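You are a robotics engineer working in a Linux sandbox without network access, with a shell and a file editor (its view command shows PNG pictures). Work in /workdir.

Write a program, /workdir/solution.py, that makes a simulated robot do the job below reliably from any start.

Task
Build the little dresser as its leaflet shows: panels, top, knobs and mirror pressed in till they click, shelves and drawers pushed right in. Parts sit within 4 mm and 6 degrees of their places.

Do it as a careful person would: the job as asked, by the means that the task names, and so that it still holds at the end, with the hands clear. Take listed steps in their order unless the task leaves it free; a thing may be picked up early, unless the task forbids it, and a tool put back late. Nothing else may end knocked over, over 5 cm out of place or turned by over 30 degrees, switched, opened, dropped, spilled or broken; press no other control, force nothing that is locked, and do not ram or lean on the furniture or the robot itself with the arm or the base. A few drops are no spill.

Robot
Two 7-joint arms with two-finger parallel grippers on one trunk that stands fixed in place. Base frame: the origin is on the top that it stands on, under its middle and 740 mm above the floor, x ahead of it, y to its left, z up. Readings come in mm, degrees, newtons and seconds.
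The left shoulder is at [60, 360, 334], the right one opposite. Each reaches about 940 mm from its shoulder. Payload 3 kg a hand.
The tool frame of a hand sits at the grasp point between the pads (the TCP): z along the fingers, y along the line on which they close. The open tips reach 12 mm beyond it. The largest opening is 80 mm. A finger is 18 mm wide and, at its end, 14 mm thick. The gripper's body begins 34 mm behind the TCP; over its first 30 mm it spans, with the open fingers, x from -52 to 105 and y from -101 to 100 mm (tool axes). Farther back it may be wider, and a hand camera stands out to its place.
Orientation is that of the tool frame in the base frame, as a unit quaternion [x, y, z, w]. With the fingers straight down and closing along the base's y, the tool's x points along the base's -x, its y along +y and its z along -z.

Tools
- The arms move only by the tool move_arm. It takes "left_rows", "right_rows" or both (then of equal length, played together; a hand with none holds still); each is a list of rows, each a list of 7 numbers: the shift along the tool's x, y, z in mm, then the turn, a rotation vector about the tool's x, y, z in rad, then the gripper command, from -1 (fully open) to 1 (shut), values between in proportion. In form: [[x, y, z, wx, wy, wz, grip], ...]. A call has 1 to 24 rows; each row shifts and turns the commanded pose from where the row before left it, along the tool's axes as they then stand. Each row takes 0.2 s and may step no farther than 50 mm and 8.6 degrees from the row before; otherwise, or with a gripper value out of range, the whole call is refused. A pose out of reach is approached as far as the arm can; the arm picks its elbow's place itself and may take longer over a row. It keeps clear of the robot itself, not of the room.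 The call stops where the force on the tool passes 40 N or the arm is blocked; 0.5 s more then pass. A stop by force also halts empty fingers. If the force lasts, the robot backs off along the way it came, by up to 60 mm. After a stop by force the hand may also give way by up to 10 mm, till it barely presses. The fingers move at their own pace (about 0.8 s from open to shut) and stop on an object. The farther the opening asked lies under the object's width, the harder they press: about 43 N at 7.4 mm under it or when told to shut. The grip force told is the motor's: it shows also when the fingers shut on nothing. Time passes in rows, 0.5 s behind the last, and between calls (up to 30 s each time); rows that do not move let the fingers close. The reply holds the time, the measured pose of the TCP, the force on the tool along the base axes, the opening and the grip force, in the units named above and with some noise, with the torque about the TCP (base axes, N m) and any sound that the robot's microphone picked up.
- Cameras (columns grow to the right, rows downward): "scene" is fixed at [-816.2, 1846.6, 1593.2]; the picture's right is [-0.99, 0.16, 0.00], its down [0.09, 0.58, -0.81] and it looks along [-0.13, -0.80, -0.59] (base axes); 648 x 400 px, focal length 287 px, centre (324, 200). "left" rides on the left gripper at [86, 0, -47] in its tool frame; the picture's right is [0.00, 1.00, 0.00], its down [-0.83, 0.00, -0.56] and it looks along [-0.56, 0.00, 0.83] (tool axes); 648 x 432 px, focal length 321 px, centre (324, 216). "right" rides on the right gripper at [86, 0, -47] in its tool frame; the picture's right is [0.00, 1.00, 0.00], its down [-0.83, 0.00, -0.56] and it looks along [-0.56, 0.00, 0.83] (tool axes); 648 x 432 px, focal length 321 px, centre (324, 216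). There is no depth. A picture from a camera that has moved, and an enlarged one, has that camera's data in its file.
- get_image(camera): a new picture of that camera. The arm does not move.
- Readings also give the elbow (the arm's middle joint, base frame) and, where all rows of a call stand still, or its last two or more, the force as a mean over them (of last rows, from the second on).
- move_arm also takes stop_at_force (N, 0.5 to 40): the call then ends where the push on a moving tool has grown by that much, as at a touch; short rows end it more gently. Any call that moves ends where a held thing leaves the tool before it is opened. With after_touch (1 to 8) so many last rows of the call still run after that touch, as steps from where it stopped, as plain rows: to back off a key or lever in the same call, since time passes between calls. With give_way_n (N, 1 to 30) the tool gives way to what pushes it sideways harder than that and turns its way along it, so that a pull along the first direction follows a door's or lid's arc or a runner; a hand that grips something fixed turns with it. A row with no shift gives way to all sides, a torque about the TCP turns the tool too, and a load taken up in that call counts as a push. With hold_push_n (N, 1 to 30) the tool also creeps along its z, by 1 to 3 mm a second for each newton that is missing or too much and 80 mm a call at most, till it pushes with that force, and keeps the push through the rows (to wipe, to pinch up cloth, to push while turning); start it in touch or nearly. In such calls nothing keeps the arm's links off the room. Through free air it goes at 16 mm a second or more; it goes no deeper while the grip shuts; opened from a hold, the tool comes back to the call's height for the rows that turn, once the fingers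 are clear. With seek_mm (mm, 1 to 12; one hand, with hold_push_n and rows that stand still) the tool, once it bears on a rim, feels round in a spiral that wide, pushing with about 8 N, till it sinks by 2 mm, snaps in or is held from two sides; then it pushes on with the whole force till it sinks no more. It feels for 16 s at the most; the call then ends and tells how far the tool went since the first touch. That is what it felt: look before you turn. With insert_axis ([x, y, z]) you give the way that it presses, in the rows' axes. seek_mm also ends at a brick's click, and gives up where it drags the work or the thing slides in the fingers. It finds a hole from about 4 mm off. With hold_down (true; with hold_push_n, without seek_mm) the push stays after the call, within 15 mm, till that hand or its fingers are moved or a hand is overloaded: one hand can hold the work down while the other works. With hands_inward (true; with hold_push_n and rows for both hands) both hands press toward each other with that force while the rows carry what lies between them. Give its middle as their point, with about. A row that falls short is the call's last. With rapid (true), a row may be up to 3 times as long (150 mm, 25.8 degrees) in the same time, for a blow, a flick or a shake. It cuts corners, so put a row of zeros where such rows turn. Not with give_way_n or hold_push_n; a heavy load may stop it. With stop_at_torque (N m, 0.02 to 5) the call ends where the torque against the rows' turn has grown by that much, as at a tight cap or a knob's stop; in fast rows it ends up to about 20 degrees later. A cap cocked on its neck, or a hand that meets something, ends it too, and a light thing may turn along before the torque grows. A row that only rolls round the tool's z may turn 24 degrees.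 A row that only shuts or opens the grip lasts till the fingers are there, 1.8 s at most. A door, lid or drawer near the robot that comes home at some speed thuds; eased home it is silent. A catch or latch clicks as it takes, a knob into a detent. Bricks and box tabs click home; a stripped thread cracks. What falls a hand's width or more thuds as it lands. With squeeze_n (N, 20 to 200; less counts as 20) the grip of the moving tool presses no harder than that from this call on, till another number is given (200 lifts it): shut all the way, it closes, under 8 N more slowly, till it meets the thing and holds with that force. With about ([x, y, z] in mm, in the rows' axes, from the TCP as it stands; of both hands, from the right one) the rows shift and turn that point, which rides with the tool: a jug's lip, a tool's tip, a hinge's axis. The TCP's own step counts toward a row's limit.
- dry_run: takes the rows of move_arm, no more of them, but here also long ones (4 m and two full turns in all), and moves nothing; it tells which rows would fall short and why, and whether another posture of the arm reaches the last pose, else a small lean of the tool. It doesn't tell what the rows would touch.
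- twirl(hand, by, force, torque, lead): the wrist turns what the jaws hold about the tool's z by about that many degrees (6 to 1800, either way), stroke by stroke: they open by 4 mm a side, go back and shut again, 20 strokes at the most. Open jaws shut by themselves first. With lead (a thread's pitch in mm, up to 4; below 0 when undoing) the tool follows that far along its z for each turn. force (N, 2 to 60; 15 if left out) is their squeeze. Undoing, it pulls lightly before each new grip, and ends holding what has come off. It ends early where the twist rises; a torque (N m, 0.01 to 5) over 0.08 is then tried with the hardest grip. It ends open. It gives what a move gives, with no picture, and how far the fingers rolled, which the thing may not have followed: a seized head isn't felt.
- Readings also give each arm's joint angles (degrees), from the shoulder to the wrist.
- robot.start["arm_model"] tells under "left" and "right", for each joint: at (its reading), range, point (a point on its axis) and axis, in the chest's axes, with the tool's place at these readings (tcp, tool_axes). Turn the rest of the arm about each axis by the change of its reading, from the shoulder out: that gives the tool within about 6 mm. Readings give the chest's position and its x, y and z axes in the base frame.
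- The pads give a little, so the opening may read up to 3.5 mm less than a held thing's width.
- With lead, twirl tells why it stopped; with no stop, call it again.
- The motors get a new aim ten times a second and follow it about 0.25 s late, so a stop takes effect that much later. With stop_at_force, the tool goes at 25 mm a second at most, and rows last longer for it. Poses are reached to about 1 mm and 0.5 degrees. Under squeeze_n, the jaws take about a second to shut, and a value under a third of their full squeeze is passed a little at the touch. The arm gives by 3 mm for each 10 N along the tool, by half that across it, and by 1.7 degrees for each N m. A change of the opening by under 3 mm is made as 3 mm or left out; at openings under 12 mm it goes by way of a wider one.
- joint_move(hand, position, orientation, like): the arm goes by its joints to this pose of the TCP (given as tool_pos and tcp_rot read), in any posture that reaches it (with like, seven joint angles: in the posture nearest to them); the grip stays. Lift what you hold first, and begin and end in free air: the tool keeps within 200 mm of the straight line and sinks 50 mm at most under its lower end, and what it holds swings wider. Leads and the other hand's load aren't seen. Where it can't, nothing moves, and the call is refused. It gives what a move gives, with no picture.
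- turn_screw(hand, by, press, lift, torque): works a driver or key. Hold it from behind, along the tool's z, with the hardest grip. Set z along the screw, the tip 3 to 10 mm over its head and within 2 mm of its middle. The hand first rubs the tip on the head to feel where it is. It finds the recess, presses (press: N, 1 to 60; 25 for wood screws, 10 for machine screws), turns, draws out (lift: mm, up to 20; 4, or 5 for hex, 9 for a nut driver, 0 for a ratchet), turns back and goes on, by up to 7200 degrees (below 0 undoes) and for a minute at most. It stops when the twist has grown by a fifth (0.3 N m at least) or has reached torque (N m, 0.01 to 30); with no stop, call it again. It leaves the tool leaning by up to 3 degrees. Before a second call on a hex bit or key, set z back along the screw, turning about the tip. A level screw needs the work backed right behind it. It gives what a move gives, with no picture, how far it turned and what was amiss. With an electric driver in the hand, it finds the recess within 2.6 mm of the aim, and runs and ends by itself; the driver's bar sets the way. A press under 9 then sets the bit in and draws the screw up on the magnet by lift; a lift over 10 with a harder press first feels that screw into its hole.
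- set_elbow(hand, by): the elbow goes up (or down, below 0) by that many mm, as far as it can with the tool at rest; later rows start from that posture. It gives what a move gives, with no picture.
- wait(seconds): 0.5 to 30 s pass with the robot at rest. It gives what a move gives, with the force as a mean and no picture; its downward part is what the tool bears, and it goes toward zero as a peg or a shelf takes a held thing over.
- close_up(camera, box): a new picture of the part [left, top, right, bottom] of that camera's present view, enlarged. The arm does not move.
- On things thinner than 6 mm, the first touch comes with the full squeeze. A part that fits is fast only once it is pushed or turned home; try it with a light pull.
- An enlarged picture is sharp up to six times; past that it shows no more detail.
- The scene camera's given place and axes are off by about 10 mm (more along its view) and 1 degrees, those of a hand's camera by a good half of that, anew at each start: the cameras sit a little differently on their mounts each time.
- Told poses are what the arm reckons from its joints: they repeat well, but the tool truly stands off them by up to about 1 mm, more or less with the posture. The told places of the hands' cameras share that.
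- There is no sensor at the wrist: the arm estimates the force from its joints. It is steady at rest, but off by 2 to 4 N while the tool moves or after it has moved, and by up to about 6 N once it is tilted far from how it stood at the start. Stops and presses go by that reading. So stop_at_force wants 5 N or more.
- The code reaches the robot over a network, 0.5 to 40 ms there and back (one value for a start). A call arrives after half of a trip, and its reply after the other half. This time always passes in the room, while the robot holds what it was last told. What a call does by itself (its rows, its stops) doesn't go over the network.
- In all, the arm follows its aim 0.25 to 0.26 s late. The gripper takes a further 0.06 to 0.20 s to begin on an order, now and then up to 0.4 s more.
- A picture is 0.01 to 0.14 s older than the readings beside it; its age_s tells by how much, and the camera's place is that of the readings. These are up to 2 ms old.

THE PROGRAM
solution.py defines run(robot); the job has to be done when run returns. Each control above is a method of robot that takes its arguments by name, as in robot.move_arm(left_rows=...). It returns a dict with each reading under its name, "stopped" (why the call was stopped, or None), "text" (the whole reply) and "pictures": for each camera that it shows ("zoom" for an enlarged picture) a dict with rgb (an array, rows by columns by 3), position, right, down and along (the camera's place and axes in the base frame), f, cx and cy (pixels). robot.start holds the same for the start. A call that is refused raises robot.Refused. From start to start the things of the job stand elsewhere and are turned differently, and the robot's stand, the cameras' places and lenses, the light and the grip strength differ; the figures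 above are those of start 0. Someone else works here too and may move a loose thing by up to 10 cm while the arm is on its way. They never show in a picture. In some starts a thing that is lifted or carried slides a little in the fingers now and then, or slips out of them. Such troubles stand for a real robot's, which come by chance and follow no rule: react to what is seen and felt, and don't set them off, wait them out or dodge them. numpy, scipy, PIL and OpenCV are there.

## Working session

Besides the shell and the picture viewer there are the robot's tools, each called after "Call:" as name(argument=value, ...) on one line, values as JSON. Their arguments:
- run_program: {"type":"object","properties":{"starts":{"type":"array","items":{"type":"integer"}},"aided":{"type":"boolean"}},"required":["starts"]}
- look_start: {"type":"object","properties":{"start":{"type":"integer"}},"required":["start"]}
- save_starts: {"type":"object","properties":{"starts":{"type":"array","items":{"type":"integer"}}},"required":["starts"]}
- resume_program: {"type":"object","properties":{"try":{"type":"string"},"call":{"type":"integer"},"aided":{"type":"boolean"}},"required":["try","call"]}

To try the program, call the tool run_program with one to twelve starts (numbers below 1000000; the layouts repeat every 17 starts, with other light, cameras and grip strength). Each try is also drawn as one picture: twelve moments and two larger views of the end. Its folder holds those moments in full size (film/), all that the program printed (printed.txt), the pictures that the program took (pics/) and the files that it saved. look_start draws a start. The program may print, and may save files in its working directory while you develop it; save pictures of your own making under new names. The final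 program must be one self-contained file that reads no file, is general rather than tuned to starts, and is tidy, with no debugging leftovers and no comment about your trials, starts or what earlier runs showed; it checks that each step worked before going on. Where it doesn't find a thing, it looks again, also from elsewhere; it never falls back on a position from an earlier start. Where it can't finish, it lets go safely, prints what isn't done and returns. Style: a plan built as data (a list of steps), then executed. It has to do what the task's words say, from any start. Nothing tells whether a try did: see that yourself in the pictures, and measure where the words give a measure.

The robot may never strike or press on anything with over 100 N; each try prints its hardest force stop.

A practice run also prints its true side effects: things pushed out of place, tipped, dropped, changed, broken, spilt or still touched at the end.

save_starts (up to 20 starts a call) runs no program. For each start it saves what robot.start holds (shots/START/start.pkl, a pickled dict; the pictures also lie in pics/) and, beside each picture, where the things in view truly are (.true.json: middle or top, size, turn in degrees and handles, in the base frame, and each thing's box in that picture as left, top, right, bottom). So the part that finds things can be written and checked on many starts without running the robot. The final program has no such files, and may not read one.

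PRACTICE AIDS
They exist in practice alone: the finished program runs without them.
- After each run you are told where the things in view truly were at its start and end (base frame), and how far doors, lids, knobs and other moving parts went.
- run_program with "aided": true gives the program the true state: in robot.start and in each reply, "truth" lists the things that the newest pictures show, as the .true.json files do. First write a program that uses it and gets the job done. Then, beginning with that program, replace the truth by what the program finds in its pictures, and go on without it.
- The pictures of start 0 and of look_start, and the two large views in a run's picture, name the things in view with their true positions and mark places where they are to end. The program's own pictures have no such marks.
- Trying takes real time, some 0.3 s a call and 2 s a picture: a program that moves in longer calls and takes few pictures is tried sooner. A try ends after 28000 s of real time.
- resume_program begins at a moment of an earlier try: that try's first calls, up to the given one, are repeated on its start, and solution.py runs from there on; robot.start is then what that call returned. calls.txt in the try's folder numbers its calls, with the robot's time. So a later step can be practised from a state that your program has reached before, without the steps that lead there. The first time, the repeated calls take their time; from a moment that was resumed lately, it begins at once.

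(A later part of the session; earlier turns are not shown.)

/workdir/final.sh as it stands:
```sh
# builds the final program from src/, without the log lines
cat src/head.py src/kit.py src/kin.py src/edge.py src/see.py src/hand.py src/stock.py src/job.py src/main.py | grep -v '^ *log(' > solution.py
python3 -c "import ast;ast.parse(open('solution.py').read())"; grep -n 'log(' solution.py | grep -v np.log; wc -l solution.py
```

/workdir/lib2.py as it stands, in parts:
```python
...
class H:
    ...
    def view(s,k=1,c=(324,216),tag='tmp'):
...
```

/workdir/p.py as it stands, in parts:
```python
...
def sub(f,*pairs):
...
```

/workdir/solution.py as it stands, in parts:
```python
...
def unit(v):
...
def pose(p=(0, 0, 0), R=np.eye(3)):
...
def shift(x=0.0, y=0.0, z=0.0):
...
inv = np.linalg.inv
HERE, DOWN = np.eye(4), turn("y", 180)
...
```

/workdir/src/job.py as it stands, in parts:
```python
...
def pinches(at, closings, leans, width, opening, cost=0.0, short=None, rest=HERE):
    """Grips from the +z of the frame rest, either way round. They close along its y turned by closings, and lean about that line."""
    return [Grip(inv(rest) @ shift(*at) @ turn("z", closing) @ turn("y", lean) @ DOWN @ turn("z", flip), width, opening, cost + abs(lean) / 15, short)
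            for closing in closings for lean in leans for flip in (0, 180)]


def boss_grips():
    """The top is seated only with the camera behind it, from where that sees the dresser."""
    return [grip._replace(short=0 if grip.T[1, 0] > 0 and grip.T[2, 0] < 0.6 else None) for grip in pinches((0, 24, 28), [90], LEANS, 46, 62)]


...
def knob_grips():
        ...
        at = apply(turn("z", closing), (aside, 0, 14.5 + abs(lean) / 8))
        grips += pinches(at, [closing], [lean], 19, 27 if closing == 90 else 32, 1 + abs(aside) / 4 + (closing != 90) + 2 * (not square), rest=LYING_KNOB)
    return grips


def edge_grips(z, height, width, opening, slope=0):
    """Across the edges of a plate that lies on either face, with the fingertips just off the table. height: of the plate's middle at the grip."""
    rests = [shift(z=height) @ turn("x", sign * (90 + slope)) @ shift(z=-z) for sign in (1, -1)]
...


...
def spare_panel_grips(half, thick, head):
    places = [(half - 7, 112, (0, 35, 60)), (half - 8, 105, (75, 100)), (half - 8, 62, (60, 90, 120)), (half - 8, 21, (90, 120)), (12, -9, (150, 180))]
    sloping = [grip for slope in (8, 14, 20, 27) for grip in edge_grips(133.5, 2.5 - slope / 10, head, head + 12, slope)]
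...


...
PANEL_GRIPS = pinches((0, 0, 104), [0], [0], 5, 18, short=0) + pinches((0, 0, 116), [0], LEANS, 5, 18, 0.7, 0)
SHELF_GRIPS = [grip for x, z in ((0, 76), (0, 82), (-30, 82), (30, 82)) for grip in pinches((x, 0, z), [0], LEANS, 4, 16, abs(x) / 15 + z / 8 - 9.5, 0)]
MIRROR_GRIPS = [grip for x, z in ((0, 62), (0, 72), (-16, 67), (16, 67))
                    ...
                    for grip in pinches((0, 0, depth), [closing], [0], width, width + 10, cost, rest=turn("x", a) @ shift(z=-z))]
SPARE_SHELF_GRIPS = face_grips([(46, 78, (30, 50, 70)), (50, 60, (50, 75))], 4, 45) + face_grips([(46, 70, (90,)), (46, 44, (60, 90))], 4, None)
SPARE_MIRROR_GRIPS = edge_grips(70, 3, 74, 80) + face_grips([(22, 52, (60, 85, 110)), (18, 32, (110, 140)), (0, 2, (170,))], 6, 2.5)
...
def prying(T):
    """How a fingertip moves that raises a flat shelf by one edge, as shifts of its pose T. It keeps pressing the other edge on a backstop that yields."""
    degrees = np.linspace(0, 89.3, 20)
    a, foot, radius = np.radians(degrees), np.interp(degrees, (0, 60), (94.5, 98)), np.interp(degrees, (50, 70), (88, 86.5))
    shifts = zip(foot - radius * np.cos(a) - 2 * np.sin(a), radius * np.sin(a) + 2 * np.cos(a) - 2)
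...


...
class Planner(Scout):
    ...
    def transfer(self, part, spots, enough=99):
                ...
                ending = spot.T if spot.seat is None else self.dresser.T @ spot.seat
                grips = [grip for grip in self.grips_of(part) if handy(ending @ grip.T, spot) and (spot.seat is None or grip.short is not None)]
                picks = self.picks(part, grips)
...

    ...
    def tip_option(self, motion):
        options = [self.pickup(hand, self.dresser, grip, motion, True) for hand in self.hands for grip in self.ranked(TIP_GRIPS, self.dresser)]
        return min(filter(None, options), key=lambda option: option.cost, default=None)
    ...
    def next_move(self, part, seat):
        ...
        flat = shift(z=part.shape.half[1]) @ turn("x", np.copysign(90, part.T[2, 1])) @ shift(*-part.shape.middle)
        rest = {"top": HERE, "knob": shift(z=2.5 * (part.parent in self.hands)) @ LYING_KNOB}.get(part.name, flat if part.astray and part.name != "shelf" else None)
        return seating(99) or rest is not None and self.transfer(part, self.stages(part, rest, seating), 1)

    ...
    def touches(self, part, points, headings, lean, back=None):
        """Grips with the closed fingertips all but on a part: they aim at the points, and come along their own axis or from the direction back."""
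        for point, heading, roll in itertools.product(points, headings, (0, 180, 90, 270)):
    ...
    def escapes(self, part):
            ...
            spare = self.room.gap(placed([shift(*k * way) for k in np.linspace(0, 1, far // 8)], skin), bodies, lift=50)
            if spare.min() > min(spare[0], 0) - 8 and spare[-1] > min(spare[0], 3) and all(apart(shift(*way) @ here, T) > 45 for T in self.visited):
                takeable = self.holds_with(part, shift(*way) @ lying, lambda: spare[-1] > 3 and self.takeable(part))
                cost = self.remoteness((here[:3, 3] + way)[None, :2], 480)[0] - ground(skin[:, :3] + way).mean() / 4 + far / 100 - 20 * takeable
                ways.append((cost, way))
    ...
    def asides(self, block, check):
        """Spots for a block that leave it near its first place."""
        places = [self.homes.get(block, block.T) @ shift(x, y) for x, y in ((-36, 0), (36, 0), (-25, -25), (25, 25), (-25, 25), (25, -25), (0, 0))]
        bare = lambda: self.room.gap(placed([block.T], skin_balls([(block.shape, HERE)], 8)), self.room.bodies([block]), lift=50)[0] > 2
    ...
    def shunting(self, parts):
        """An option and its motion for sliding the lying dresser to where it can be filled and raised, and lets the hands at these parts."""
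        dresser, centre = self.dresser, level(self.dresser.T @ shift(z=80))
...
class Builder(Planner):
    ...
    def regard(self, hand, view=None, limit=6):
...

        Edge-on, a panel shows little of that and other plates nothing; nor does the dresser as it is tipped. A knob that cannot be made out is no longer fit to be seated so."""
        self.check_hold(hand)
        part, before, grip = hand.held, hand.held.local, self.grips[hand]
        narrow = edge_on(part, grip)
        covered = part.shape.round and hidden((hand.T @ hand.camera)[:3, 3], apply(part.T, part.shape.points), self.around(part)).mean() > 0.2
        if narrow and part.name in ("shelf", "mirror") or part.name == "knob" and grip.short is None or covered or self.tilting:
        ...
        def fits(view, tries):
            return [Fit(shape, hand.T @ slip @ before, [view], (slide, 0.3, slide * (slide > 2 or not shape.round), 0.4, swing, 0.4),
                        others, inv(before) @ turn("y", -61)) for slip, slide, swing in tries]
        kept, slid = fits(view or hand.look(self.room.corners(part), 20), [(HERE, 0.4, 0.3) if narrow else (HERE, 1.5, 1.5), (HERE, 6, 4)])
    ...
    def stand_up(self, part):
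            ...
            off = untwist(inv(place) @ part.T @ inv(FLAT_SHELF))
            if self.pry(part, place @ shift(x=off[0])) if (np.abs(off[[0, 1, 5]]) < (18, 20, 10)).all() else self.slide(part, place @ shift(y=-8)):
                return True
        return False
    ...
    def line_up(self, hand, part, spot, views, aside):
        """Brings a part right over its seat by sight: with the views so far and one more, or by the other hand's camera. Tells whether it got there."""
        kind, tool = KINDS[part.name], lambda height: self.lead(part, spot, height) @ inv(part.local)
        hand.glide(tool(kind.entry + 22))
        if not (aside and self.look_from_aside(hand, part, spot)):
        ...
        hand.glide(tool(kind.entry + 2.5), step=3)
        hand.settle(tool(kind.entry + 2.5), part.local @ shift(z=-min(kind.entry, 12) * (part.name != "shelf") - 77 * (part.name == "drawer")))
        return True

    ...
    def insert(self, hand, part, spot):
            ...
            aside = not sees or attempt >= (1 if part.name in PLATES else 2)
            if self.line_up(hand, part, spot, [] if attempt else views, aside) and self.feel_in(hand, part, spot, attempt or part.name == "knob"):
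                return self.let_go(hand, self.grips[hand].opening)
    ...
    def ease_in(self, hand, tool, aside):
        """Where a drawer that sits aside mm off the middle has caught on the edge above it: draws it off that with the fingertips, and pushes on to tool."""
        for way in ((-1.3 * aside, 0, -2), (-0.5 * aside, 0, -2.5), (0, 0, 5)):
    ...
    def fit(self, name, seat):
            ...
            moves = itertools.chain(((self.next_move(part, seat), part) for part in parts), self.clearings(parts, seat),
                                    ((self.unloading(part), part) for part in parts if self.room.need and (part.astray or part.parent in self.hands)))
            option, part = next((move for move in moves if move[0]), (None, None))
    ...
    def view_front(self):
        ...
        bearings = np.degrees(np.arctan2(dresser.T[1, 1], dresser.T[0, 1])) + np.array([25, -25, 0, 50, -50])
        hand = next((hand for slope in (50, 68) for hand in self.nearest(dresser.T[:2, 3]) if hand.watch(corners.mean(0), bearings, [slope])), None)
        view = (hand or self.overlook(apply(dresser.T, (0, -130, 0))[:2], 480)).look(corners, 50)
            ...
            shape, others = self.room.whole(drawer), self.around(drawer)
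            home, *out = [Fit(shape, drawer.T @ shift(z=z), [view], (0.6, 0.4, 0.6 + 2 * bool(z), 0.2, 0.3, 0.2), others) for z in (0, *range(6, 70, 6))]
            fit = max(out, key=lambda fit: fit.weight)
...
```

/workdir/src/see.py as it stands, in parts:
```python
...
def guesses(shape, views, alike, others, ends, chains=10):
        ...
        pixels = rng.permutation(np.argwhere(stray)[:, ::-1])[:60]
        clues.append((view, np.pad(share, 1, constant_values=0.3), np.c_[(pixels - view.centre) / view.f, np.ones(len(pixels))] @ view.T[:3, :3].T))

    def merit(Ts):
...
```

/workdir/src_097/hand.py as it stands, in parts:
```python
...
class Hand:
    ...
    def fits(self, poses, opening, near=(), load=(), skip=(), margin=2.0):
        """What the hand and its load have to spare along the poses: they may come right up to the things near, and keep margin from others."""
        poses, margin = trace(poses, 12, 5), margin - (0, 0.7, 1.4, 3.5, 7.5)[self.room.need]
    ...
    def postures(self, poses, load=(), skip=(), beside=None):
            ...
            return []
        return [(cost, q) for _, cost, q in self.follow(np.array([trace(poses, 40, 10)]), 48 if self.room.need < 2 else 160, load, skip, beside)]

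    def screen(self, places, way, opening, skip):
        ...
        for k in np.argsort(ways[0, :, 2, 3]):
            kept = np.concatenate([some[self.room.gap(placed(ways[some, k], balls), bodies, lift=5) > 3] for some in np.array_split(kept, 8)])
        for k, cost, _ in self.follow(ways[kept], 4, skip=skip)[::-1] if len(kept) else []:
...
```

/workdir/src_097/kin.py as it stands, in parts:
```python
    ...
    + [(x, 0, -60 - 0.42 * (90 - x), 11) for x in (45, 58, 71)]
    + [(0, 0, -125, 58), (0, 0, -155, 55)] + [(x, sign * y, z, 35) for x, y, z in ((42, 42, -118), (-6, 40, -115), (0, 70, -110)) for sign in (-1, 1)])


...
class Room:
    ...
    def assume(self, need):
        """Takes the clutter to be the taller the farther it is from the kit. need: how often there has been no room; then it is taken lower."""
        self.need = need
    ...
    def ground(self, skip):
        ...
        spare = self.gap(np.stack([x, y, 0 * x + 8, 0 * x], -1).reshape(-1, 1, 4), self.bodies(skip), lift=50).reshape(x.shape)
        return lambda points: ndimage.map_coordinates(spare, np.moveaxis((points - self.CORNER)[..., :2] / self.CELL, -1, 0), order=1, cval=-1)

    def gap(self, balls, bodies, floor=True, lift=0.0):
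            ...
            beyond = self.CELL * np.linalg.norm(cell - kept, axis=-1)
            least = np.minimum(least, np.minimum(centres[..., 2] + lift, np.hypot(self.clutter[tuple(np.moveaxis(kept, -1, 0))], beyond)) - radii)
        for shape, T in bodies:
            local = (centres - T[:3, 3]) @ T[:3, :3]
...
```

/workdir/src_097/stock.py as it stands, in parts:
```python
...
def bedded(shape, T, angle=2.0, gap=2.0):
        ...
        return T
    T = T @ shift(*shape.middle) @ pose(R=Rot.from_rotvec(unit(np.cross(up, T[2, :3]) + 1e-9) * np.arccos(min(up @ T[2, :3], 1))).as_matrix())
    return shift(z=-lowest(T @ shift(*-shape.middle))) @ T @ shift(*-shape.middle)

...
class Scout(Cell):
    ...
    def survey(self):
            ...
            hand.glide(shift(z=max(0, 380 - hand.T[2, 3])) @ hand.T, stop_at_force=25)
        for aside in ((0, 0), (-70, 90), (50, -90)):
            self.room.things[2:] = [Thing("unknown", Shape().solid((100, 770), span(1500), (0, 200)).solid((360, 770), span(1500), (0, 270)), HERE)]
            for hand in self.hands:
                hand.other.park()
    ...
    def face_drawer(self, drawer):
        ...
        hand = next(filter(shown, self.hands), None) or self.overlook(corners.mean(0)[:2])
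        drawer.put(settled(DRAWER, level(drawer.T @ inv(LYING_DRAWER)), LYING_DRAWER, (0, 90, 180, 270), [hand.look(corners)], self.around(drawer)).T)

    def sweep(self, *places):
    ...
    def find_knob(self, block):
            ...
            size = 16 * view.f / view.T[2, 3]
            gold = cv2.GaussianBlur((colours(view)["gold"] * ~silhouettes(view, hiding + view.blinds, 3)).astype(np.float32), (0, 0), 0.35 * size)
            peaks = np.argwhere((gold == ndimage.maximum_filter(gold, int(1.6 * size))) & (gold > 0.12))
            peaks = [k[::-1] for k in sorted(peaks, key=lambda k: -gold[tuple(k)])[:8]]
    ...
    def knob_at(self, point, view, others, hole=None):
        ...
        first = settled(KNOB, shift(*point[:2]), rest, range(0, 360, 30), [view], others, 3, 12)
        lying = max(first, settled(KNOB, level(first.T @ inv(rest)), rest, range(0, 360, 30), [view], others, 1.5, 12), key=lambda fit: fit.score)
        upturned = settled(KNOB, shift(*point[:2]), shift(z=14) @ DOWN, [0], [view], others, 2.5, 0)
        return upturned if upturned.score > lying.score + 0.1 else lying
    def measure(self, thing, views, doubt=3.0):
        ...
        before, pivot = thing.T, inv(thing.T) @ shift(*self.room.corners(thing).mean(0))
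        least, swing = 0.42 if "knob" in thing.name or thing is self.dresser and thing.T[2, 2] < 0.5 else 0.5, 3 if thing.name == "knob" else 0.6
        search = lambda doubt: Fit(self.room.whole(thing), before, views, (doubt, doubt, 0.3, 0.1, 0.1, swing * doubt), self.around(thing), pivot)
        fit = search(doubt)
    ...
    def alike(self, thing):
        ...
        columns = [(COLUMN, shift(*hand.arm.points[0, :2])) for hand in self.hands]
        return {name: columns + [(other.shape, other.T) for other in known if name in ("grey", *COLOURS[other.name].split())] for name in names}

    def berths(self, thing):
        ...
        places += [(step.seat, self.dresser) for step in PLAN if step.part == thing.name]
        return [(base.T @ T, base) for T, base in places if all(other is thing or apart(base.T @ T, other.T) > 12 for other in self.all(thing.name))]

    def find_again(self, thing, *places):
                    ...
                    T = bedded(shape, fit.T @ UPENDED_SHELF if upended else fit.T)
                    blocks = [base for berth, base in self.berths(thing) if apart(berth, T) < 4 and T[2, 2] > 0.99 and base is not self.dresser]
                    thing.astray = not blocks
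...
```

```bash
cd /workdir && sh final.sh >/dev/null; cp solution.py before.py; cat > ed.py <<'E'
import re,glob
def brk(f,*pairs):
    """break the line that contains `key` just before `key`, aligned with the innermost open bracket"""
    L=open(f).read().split('\n')
    for key in pairs:
        hits=[i for i,l in enumerate(L) if key in l and len(l)>140]
        assert len(hits)==1,(f,key,hits)
        i=hits[0]; l=L[i]; k=l.index(key); st=[]
        for j,c in enumerate(l[:k]):
            if c in '([{': st.append(j)
            if c in ')]}': st and st.pop()
        ind=len(l)-len(l.lstrip())
        if st: L[i:i+1]=[l[:k].rstrip(),' '*(st[-1]+1)+l[k:]]
        else: L[i:i+1]=[l[:k].rstrip()+' \\',' '*(ind+(8 if l.lstrip().startswith('if ') else 4))+l[k:]]
    open(f,'w').write('\n'.join(L))
from p import *
sub('src/hand.py','"""What the hand and its load have to spare along the poses: they may come right up to the things near, and keep margin from others."""',
 '"""What the hand and its load have to spare along the poses: they may come right up to the things near, and keep off others."""',
 '''        return [(cost, q) for _, cost, q in self.follow(np.array([trace(poses, 40, 10)]), 48 if self.room.need < 2 else 160, load, skip, beside)]
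''','''        seeds = 48 if self.room.need < 2 else 160
        return [(cost, q) for _, cost, q in self.follow(np.array([trace(poses, 40, 10)]), seeds, load, skip, beside)]
''')
brk('src/hand.py','for some in np.array_split(kept, 8)')
sub('src/job.py','"""Across the edges of a plate that lies on either face, with the fingertips just off the table. height: of the plate\'s middle at the grip."""',
 '"""Across the edges of a plate that lies on either face, with the fingertips just off the table. height: of its middle at z."""',
 '''"""How a fingertip moves that raises a flat shelf by one edge, as shifts of its pose T. It keeps pressing the other edge on a backstop that yields."""''',
 '''"""How a fingertip moves that raises a flat shelf by one edge, as shifts of its pose T.

    It keeps pressing the other edge on a backstop that yields."""''',
 '"""Grips with the closed fingertips all but on a part: they aim at the points, and come along their own axis or from the direction back."""',
 '"""Grips with the closed fingertips all but on a part: they aim at the points, and come along their own axis or from back."""',
 '"""An option and its motion for sliding the lying dresser to where it can be filled and raised, and lets the hands at these parts."""',
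 '"""An option and its motion for sliding the lying dresser to where it can be filled and raised, and these parts taken."""',
 'nor does the dresser as it is tipped. A knob that cannot be made out is no longer fit to be seated so."""','nor does the dresser as it is tipped.\n        A knob that cannot be made out is no longer fit to be seated so."""',
 '''"""Brings a part right over its seat by sight: with the views so far and one more, or by the other hand's camera. Tells whether it got there."""''',
 '''"""Brings a part right over its seat by sight: with the views so far and one more, or by the other hand's camera.

        Tells whether it got there."""''',
 '''"""Where a drawer that sits aside mm off the middle has caught on the edge above it: draws it off that with the fingertips, and pushes on to tool."""''',
 '''"""Draws a drawer off the edge on which it has caught, and pushes on to tool. aside: how far it sits off the middle."""''',
 '''        rest = {"top": HERE, "knob": shift(z=2.5 * (part.parent in self.hands)) @ LYING_KNOB}.get(part.name, flat if part.astray and part.name != "shelf" else None)
''','''        rests = {"top": HERE, "knob": shift(z=2.5 * (part.parent in self.hands)) @ LYING_KNOB, "shelf": None}
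        rest = rests.get(part.name, flat if part.astray else None)
''',
 '''            if self.pry(part, place @ shift(x=off[0])) if (np.abs(off[[0, 1, 5]]) < (18, 20, 10)).all() else self.slide(part, place @ shift(y=-8)):
''','''            there = (np.abs(off[[0, 1, 5]]) < (18, 20, 10)).all()
            if self.pry(part, place @ shift(x=off[0])) if there else self.slide(part, place @ shift(y=-8)):
''',
 '''        hand.settle(tool(kind.entry + 2.5), part.local @ shift(z=-min(kind.entry, 12) * (part.name != "shelf") - 77 * (part.name == "drawer")))
''','''        tip = shift(z={"shelf": 0, "drawer": -89}.get(part.name, -kind.entry))
        hand.settle(tool(kind.entry + 2.5), part.local @ tip)
''')
brk('src/job.py','width, opening, cost + abs(lean) / 15, short)','for grip in pinches((0, 24, 28), [90], LEANS','1 + abs(aside) / 4 + (closing != 90)','(half - 8, 21, (90, 120))',
 'for grip in pinches((x, 0, z), [0], LEANS, 4, 16','+ face_grips([(46, 70','for flip in (0, 180)]','if handy(ending @ grip.T','for hand in self.hands for grip in self.ranked(TIP_GRIPS',
 'and all(apart(shift(*way) @ here','+ far / 100 - 20 * takeable','for x, y in ((-36, 0)','and hidden((hand.T @ hand.camera)[:3, 3]','for slip, slide, swing in tries]','and self.feel_in(hand, part, spot, attempt',
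 'if self.room.need and (part.astray','if hand.watch(corners.mean(0), bearings','for z in (0, *range(6, 70, 6))]')
sub('src/kin.py','''(0, 0, -155, 55)] + [(x, sign * y''','''(0, 0, -155, 55)]
    + [(x, sign * y''','''"""Takes the clutter to be the taller the farther it is from the kit. need: how often there has been no room; then it is taken lower."""''',
 '''"""Takes the clutter to be the taller the farther it is from the kit, and the lower the more often (need) there was no room."""''',
 '''            least = np.minimum(least, np.minimum(centres[..., 2] + lift, np.hypot(self.clutter[tuple(np.moveaxis(kept, -1, 0))], beyond)) - radii)
''','''            clutter = np.hypot(self.clutter[tuple(np.moveaxis(kept, -1, 0))], beyond)
            least = np.minimum(least, np.minimum(centres[..., 2] + lift, clutter) - radii)
''')
brk('src/kin.py','order=1, cval=-1)')
sub('src/see.py','''        clues.append((view, np.pad(share, 1, constant_values=0.3), np.c_[(pixels - view.centre) / view.f, np.ones(len(pixels))] @ view.T[:3, :3].T))
''','''        rays = np.c_[(pixels - view.centre) / view.f, np.ones(len(pixels))] @ view.T[:3, :3].T
        clues.append((view, np.pad(share, 1, constant_values=0.3), rays))
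''')
sub('src/stock.py','''    T = T @ shift(*shape.middle) @ pose(R=Rot.from_rotvec(unit(np.cross(up, T[2, :3]) + 1e-9) * np.arccos(min(up @ T[2, :3], 1))).as_matrix())
''','''    righting = Rot.from_rotvec(unit(np.cross(up, T[2, :3]) + 1e-9) * np.arccos(min(up @ T[2, :3], 1)))
    T = T @ shift(*shape.middle) @ pose(R=righting.as_matrix())
''','''        for aside in ((0, 0), (-70, 90), (50, -90)):
            self.room.things[2:] = [Thing("unknown", Shape().solid((100, 770), span(1500), (0, 200)).solid((360, 770), span(1500), (0, 270)), HERE)]
''','''        unknown = Shape().solid((100, 770), span(1500), (0, 200)).solid((360, 770), span(1500), (0, 270))
        for aside in ((0, 0), (-70, 90), (50, -90)):
            self.room.things[2:] = [Thing("unknown", unknown, HERE)]
''','''        drawer.put(settled(DRAWER, level(drawer.T @ inv(LYING_DRAWER)), LYING_DRAWER, (0, 90, 180, 270), [hand.look(corners)], self.around(drawer)).T)
''','''        place = level(drawer.T @ inv(LYING_DRAWER))
        drawer.put(settled(DRAWER, place, LYING_DRAWER, (0, 90, 180, 270), [hand.look(corners)], self.around(drawer)).T)
''','''            gold = cv2.GaussianBlur((colours(view)["gold"] * ~silhouettes(view, hiding + view.blinds, 3)).astype(np.float32), (0, 0), 0.35 * size)
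''','''            gold = colours(view)["gold"] * ~silhouettes(view, hiding + view.blinds, 3)
            gold = cv2.GaussianBlur(gold.astype(np.float32), (0, 0), 0.35 * size)
''','''        lying = max(first, settled(KNOB, level(first.T @ inv(rest)), rest, range(0, 360, 30), [view], others, 1.5, 12), key=lambda fit: fit.score)
''','''        second = settled(KNOB, level(first.T @ inv(rest)), rest, range(0, 360, 30), [view], others, 1.5, 12)
        lying = max(first, second, key=lambda fit: fit.score)
''','''        least, swing = 0.42 if "knob" in thing.name or thing is self.dresser and thing.T[2, 2] < 0.5 else 0.5, 3 if thing.name == "knob" else 0.6
''','''        least = 0.42 if "knob" in thing.name or thing is self.dresser and thing.T[2, 2] < 0.5 else 0.5
        swing = 3 if thing.name == "knob" else 0.6
''')
brk('src/stock.py','self.around(thing), pivot)','for name in names}','if all(other is thing or','if apart(berth, T) < 4')
s=open('src/edge.py').read()
if not s.startswith('\n\n#'): open('src/edge.py','w').write('\n\n# ---------------------------------------------------------------- measuring a part by its edges\n\n'+s)
E
python3 ed.py; sh final.sh; python3 lint.py; awk 'length>140' solution.py | wc -l; diff before.py solution.py | grep '^>' | cut -c1-150 | head -120
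```

```text
2572 solution.py
unused run
attrs never read set()
long [] over 130: 97
[]
0
>     + [(0, 0, -125, 58), (0, 0, -155, 55)]
>     + [(x, sign * y, z, 35) for x, y, z in ((42, 42, -118), (-6, 40, -115), (0, 70, -110)) for sign in (-1, 1)])
>         """Takes the clutter to be the taller the farther it is from the kit, and the lower the more often (need) there was no room."""
>         return lambda points: ndimage.map_coordinates(spare, np.moveaxis((points - self.CORNER)[..., :2] / self.CELL, -1, 0),
>                                                       order=1, cval=-1)
>             clutter = np.hypot(self.clutter[tuple(np.moveaxis(kept, -1, 0))], beyond)
>             least = np.minimum(least, np.minimum(centres[..., 2] + lift, clutter) - radii)
> 
> 
> # ---------------------------------------------------------------- measuring a part by its edges
> 
>         rays = np.c_[(pixels - view.centre) / view.f, np.ones(len(pixels))] @ view.T[:3, :3].T
>         clues.append((view, np.pad(share, 1, constant_values=0.3), rays))
>         """What the hand and its load have to spare along the poses: they may come right up to the things near, and keep off others."""
>         seeds = 48 if self.room.need < 2 else 160
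>         return [(cost, q) for _, cost, q in self.follow(np.array([trace(poses, 40, 10)]), seeds, load, skip, beside)]
>             kept = np.concatenate([some[self.room.gap(placed(ways[some, k], balls), bodies, lift=5) > 3]
>                                    for some in np.array_split(kept, 8)])
>     righting = Rot.from_rotvec(unit(np.cross(up, T[2, :3]) + 1e-9) * np.arccos(min(up @ T[2, :3], 1)))
>     T = T @ shift(*shape.middle) @ pose(R=righting.as_matrix())
>         unknown = Shape().solid((100, 770), span(1500), (0, 200)).solid((360, 770), span(1500), (0, 270))
>             self.room.things[2:] = [Thing("unknown", unknown, HERE)]
>         place = level(drawer.T @ inv(LYING_DRAWER))
>         drawer.put(settled(DRAWER, place, LYING_DRAWER, (0, 90, 180, 270), [hand.look(corners)], self.around(drawer)).T)
>             gold = colours(view)["gold"] * ~silhouettes(view, hiding + view.blinds, 3)
>             gold = cv2.GaussianBlur(gold.astype(np.float32), (0, 0), 0.35 * size)
>         second = settled(KNOB, level(first.T @ inv(rest)), rest, range(0, 360, 30), [view], others, 1.5, 12)
>         lying = max(first, second, key=lambda fit: fit.score)
>         least = 0.42 if "knob" in thing.name or thing is self.dresser and thing.T[2, 2] < 0.5 else 0.5
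>         swing = 3 if thing.name == "knob" else 0.6
>         search = lambda doubt: Fit(self.room.whole(thing), before, views, (doubt, doubt, 0.3, 0.1, 0.1, swing * doubt),
>                                    self.around(thing), pivot)
>         return {name: columns + [(other.shape, other.T) for other in known if name in ("grey", *COLOURS[other.name].split())]
>                 for name in names}
>         return [(base.T @ T, base) for T, base in places
>                 if all(other is thing or apart(base.T @ T, other.T) > 12 for other in self.all(thing.name))]
>                     blocks = [base for berth, base in self.berths(thing)
>                               if apart(berth, T) < 4 and T[2, 2] > 0.99 and base is not self.dresser]
>     return [Grip(inv(rest) @ shift(*at) @ turn("z", closing) @ turn("y", lean) @ DOWN @ turn("z", flip),
>                  width, opening, cost + abs(lean) / 15, short)
>     return [grip._replace(short=0 if grip.T[1, 0] > 0 and grip.T[2, 0] < 0.6 else None)
>             for grip in pinches((0, 24, 28), [90], LEANS, 46, 62)]
>         grips += pinches(at, [closing], [lean], 19, 27 if closing == 90 else 32,
>                          1 + abs(aside) / 4 + (closing != 90) + 2 * (not square), rest=LYING_KNOB)
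>     """Across the edges of a plate that lies on either face, with the fingertips just off the table. height: of its middle at z."""
>     places = [(half - 7, 112, (0, 35, 60)), (half - 8, 105, (75, 100)), (half - 8, 62, (60, 90, 120)),
>               (half - 8, 21, (90, 120)), (12, -9, (150, 180))]
> SHELF_GRIPS = [grip for x, z in ((0, 76), (0, 82), (-30, 82), (30, 82))
>                for grip in pinches((x, 0, z), [0], LEANS, 4, 16, abs(x) / 15 + z / 8 - 9.5, 0)]
> SPARE_SHELF_GRIPS = face_grips([(46, 78, (30, 50, 70)), (50, 60, (50, 75))], 4, 45) \
>     + face_grips([(46, 70, (90,)), (46, 44, (60, 90))], 4, None)
> PRY_GRIPS = [Grip(inv(FLAT_SHELF) @ shift(y=-49, z=2.1) @ turn("x", 5) @ shift(y=24, z=12) @ DOWN @ turn("z", flip), 0, 48, 0, None)
>              for flip in (0, 180)]
>     """How a fingertip moves that raises a flat shelf by one edge, as shifts of its pose T.
> 
>     It keeps pressing the other edge on a backstop that yields."""
>                 grips = [grip for grip in self.grips_of(part)
>                          if handy(ending @ grip.T, spot) and (spot.seat is None or grip.short is not None)]
>         options = [self.pickup(hand, self.dresser, grip, motion, True)
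>                    for hand in self.hands for grip in self.ranked(TIP_GRIPS, self.dresser)]
>         rests = {"top": HERE, "knob": shift(z=2.5 * (part.parent in self.hands)) @ LYING_KNOB, "shelf": None}
>         rest = rests.get(part.name, flat if part.astray else None)
>         """Grips with the closed fingertips all but on a part: they aim at the points, and come along their own axis or from back."""
>             if spare.min() > min(spare[0], 0) - 8 and spare[-1] > min(spare[0], 3) \
>                     and all(apart(shift(*way) @ here, T) > 45 for T in self.visited):
>                 cost = self.remoteness((here[:3, 3] + way)[None, :2], 480)[0] - ground(skin[:, :3] + way).mean() / 4 \
>                     + far / 100 - 20 * takeable
>         places = [self.homes.get(block, block.T) @ shift(x, y)
>                   for x, y in ((-36, 0), (36, 0), (-25, -25), (25, 25), (-25, 25), (25, -25), (0, 0))]
>         """An option and its motion for sliding the lying dresser to where it can be filled and raised, and these parts taken."""
>         Edge-on, a panel shows little of that and other plates nothing; nor does the dresser as it is tipped.
>         A knob that cannot be made out is no longer fit to be seated so."""
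>         covered = part.shape.round \
>             and hidden((hand.T @ hand.camera)[:3, 3], apply(part.T, part.shape.points), self.around(part)).mean() > 0.2
>             there = (np.abs(off[[0, 1, 5]]) < (18, 20, 10)).all()
>             if self.pry(part, place @ shift(x=off[0])) if there else self.slide(part, place @ shift(y=-8)):
>         fits = [Fit(part.shape, hand.T @ slip @ part.local, [view], (slide, 1, slide, 0.4, swing, 0.4), self.around(part), pivot)
>                 for slip, slide, swing in tries]
>         """Brings a part right over its seat by sight: with the views so far and one more, or by the other hand's camera.
> 
>         Tells whether it got there."""
>         tip = shift(z={"shelf": 0, "drawer": -89}.get(part.name, -kind.entry))
>         hand.settle(tool(kind.entry + 2.5), part.local @ tip)
>             if self.line_up(hand, part, spot, [] if attempt else views, aside) \
>                     and self.feel_in(hand, part, spot, attempt or part.name == "knob"):
>         """Draws a drawer off the edge on which it has caught, and pushes on to tool. aside: how far it sits off the middle."""
>                                     ((self.unloading(part), part) for part in parts
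>                                      if self.room.need and (part.astray or part.parent in self.hands)))
>         hand = next((hand for slope in (50, 68) for hand in self.nearest(dresser.T[:2, 3])
>                      if hand.watch(corners.mean(0), bearings, [slope])), None)
>             home, *out = [Fit(shape, drawer.T @ shift(z=z), [view], (0.6, 0.4, 0.6 + 2 * bool(z), 0.2, 0.3, 0.2), others)
>                           for z in (0, *range(6, 70, 6))]
```

```bash
cd /workdir && cp solution.py final_099.py; rm -rf src_099; cp -r src src_099
```

```text
(no output)
```

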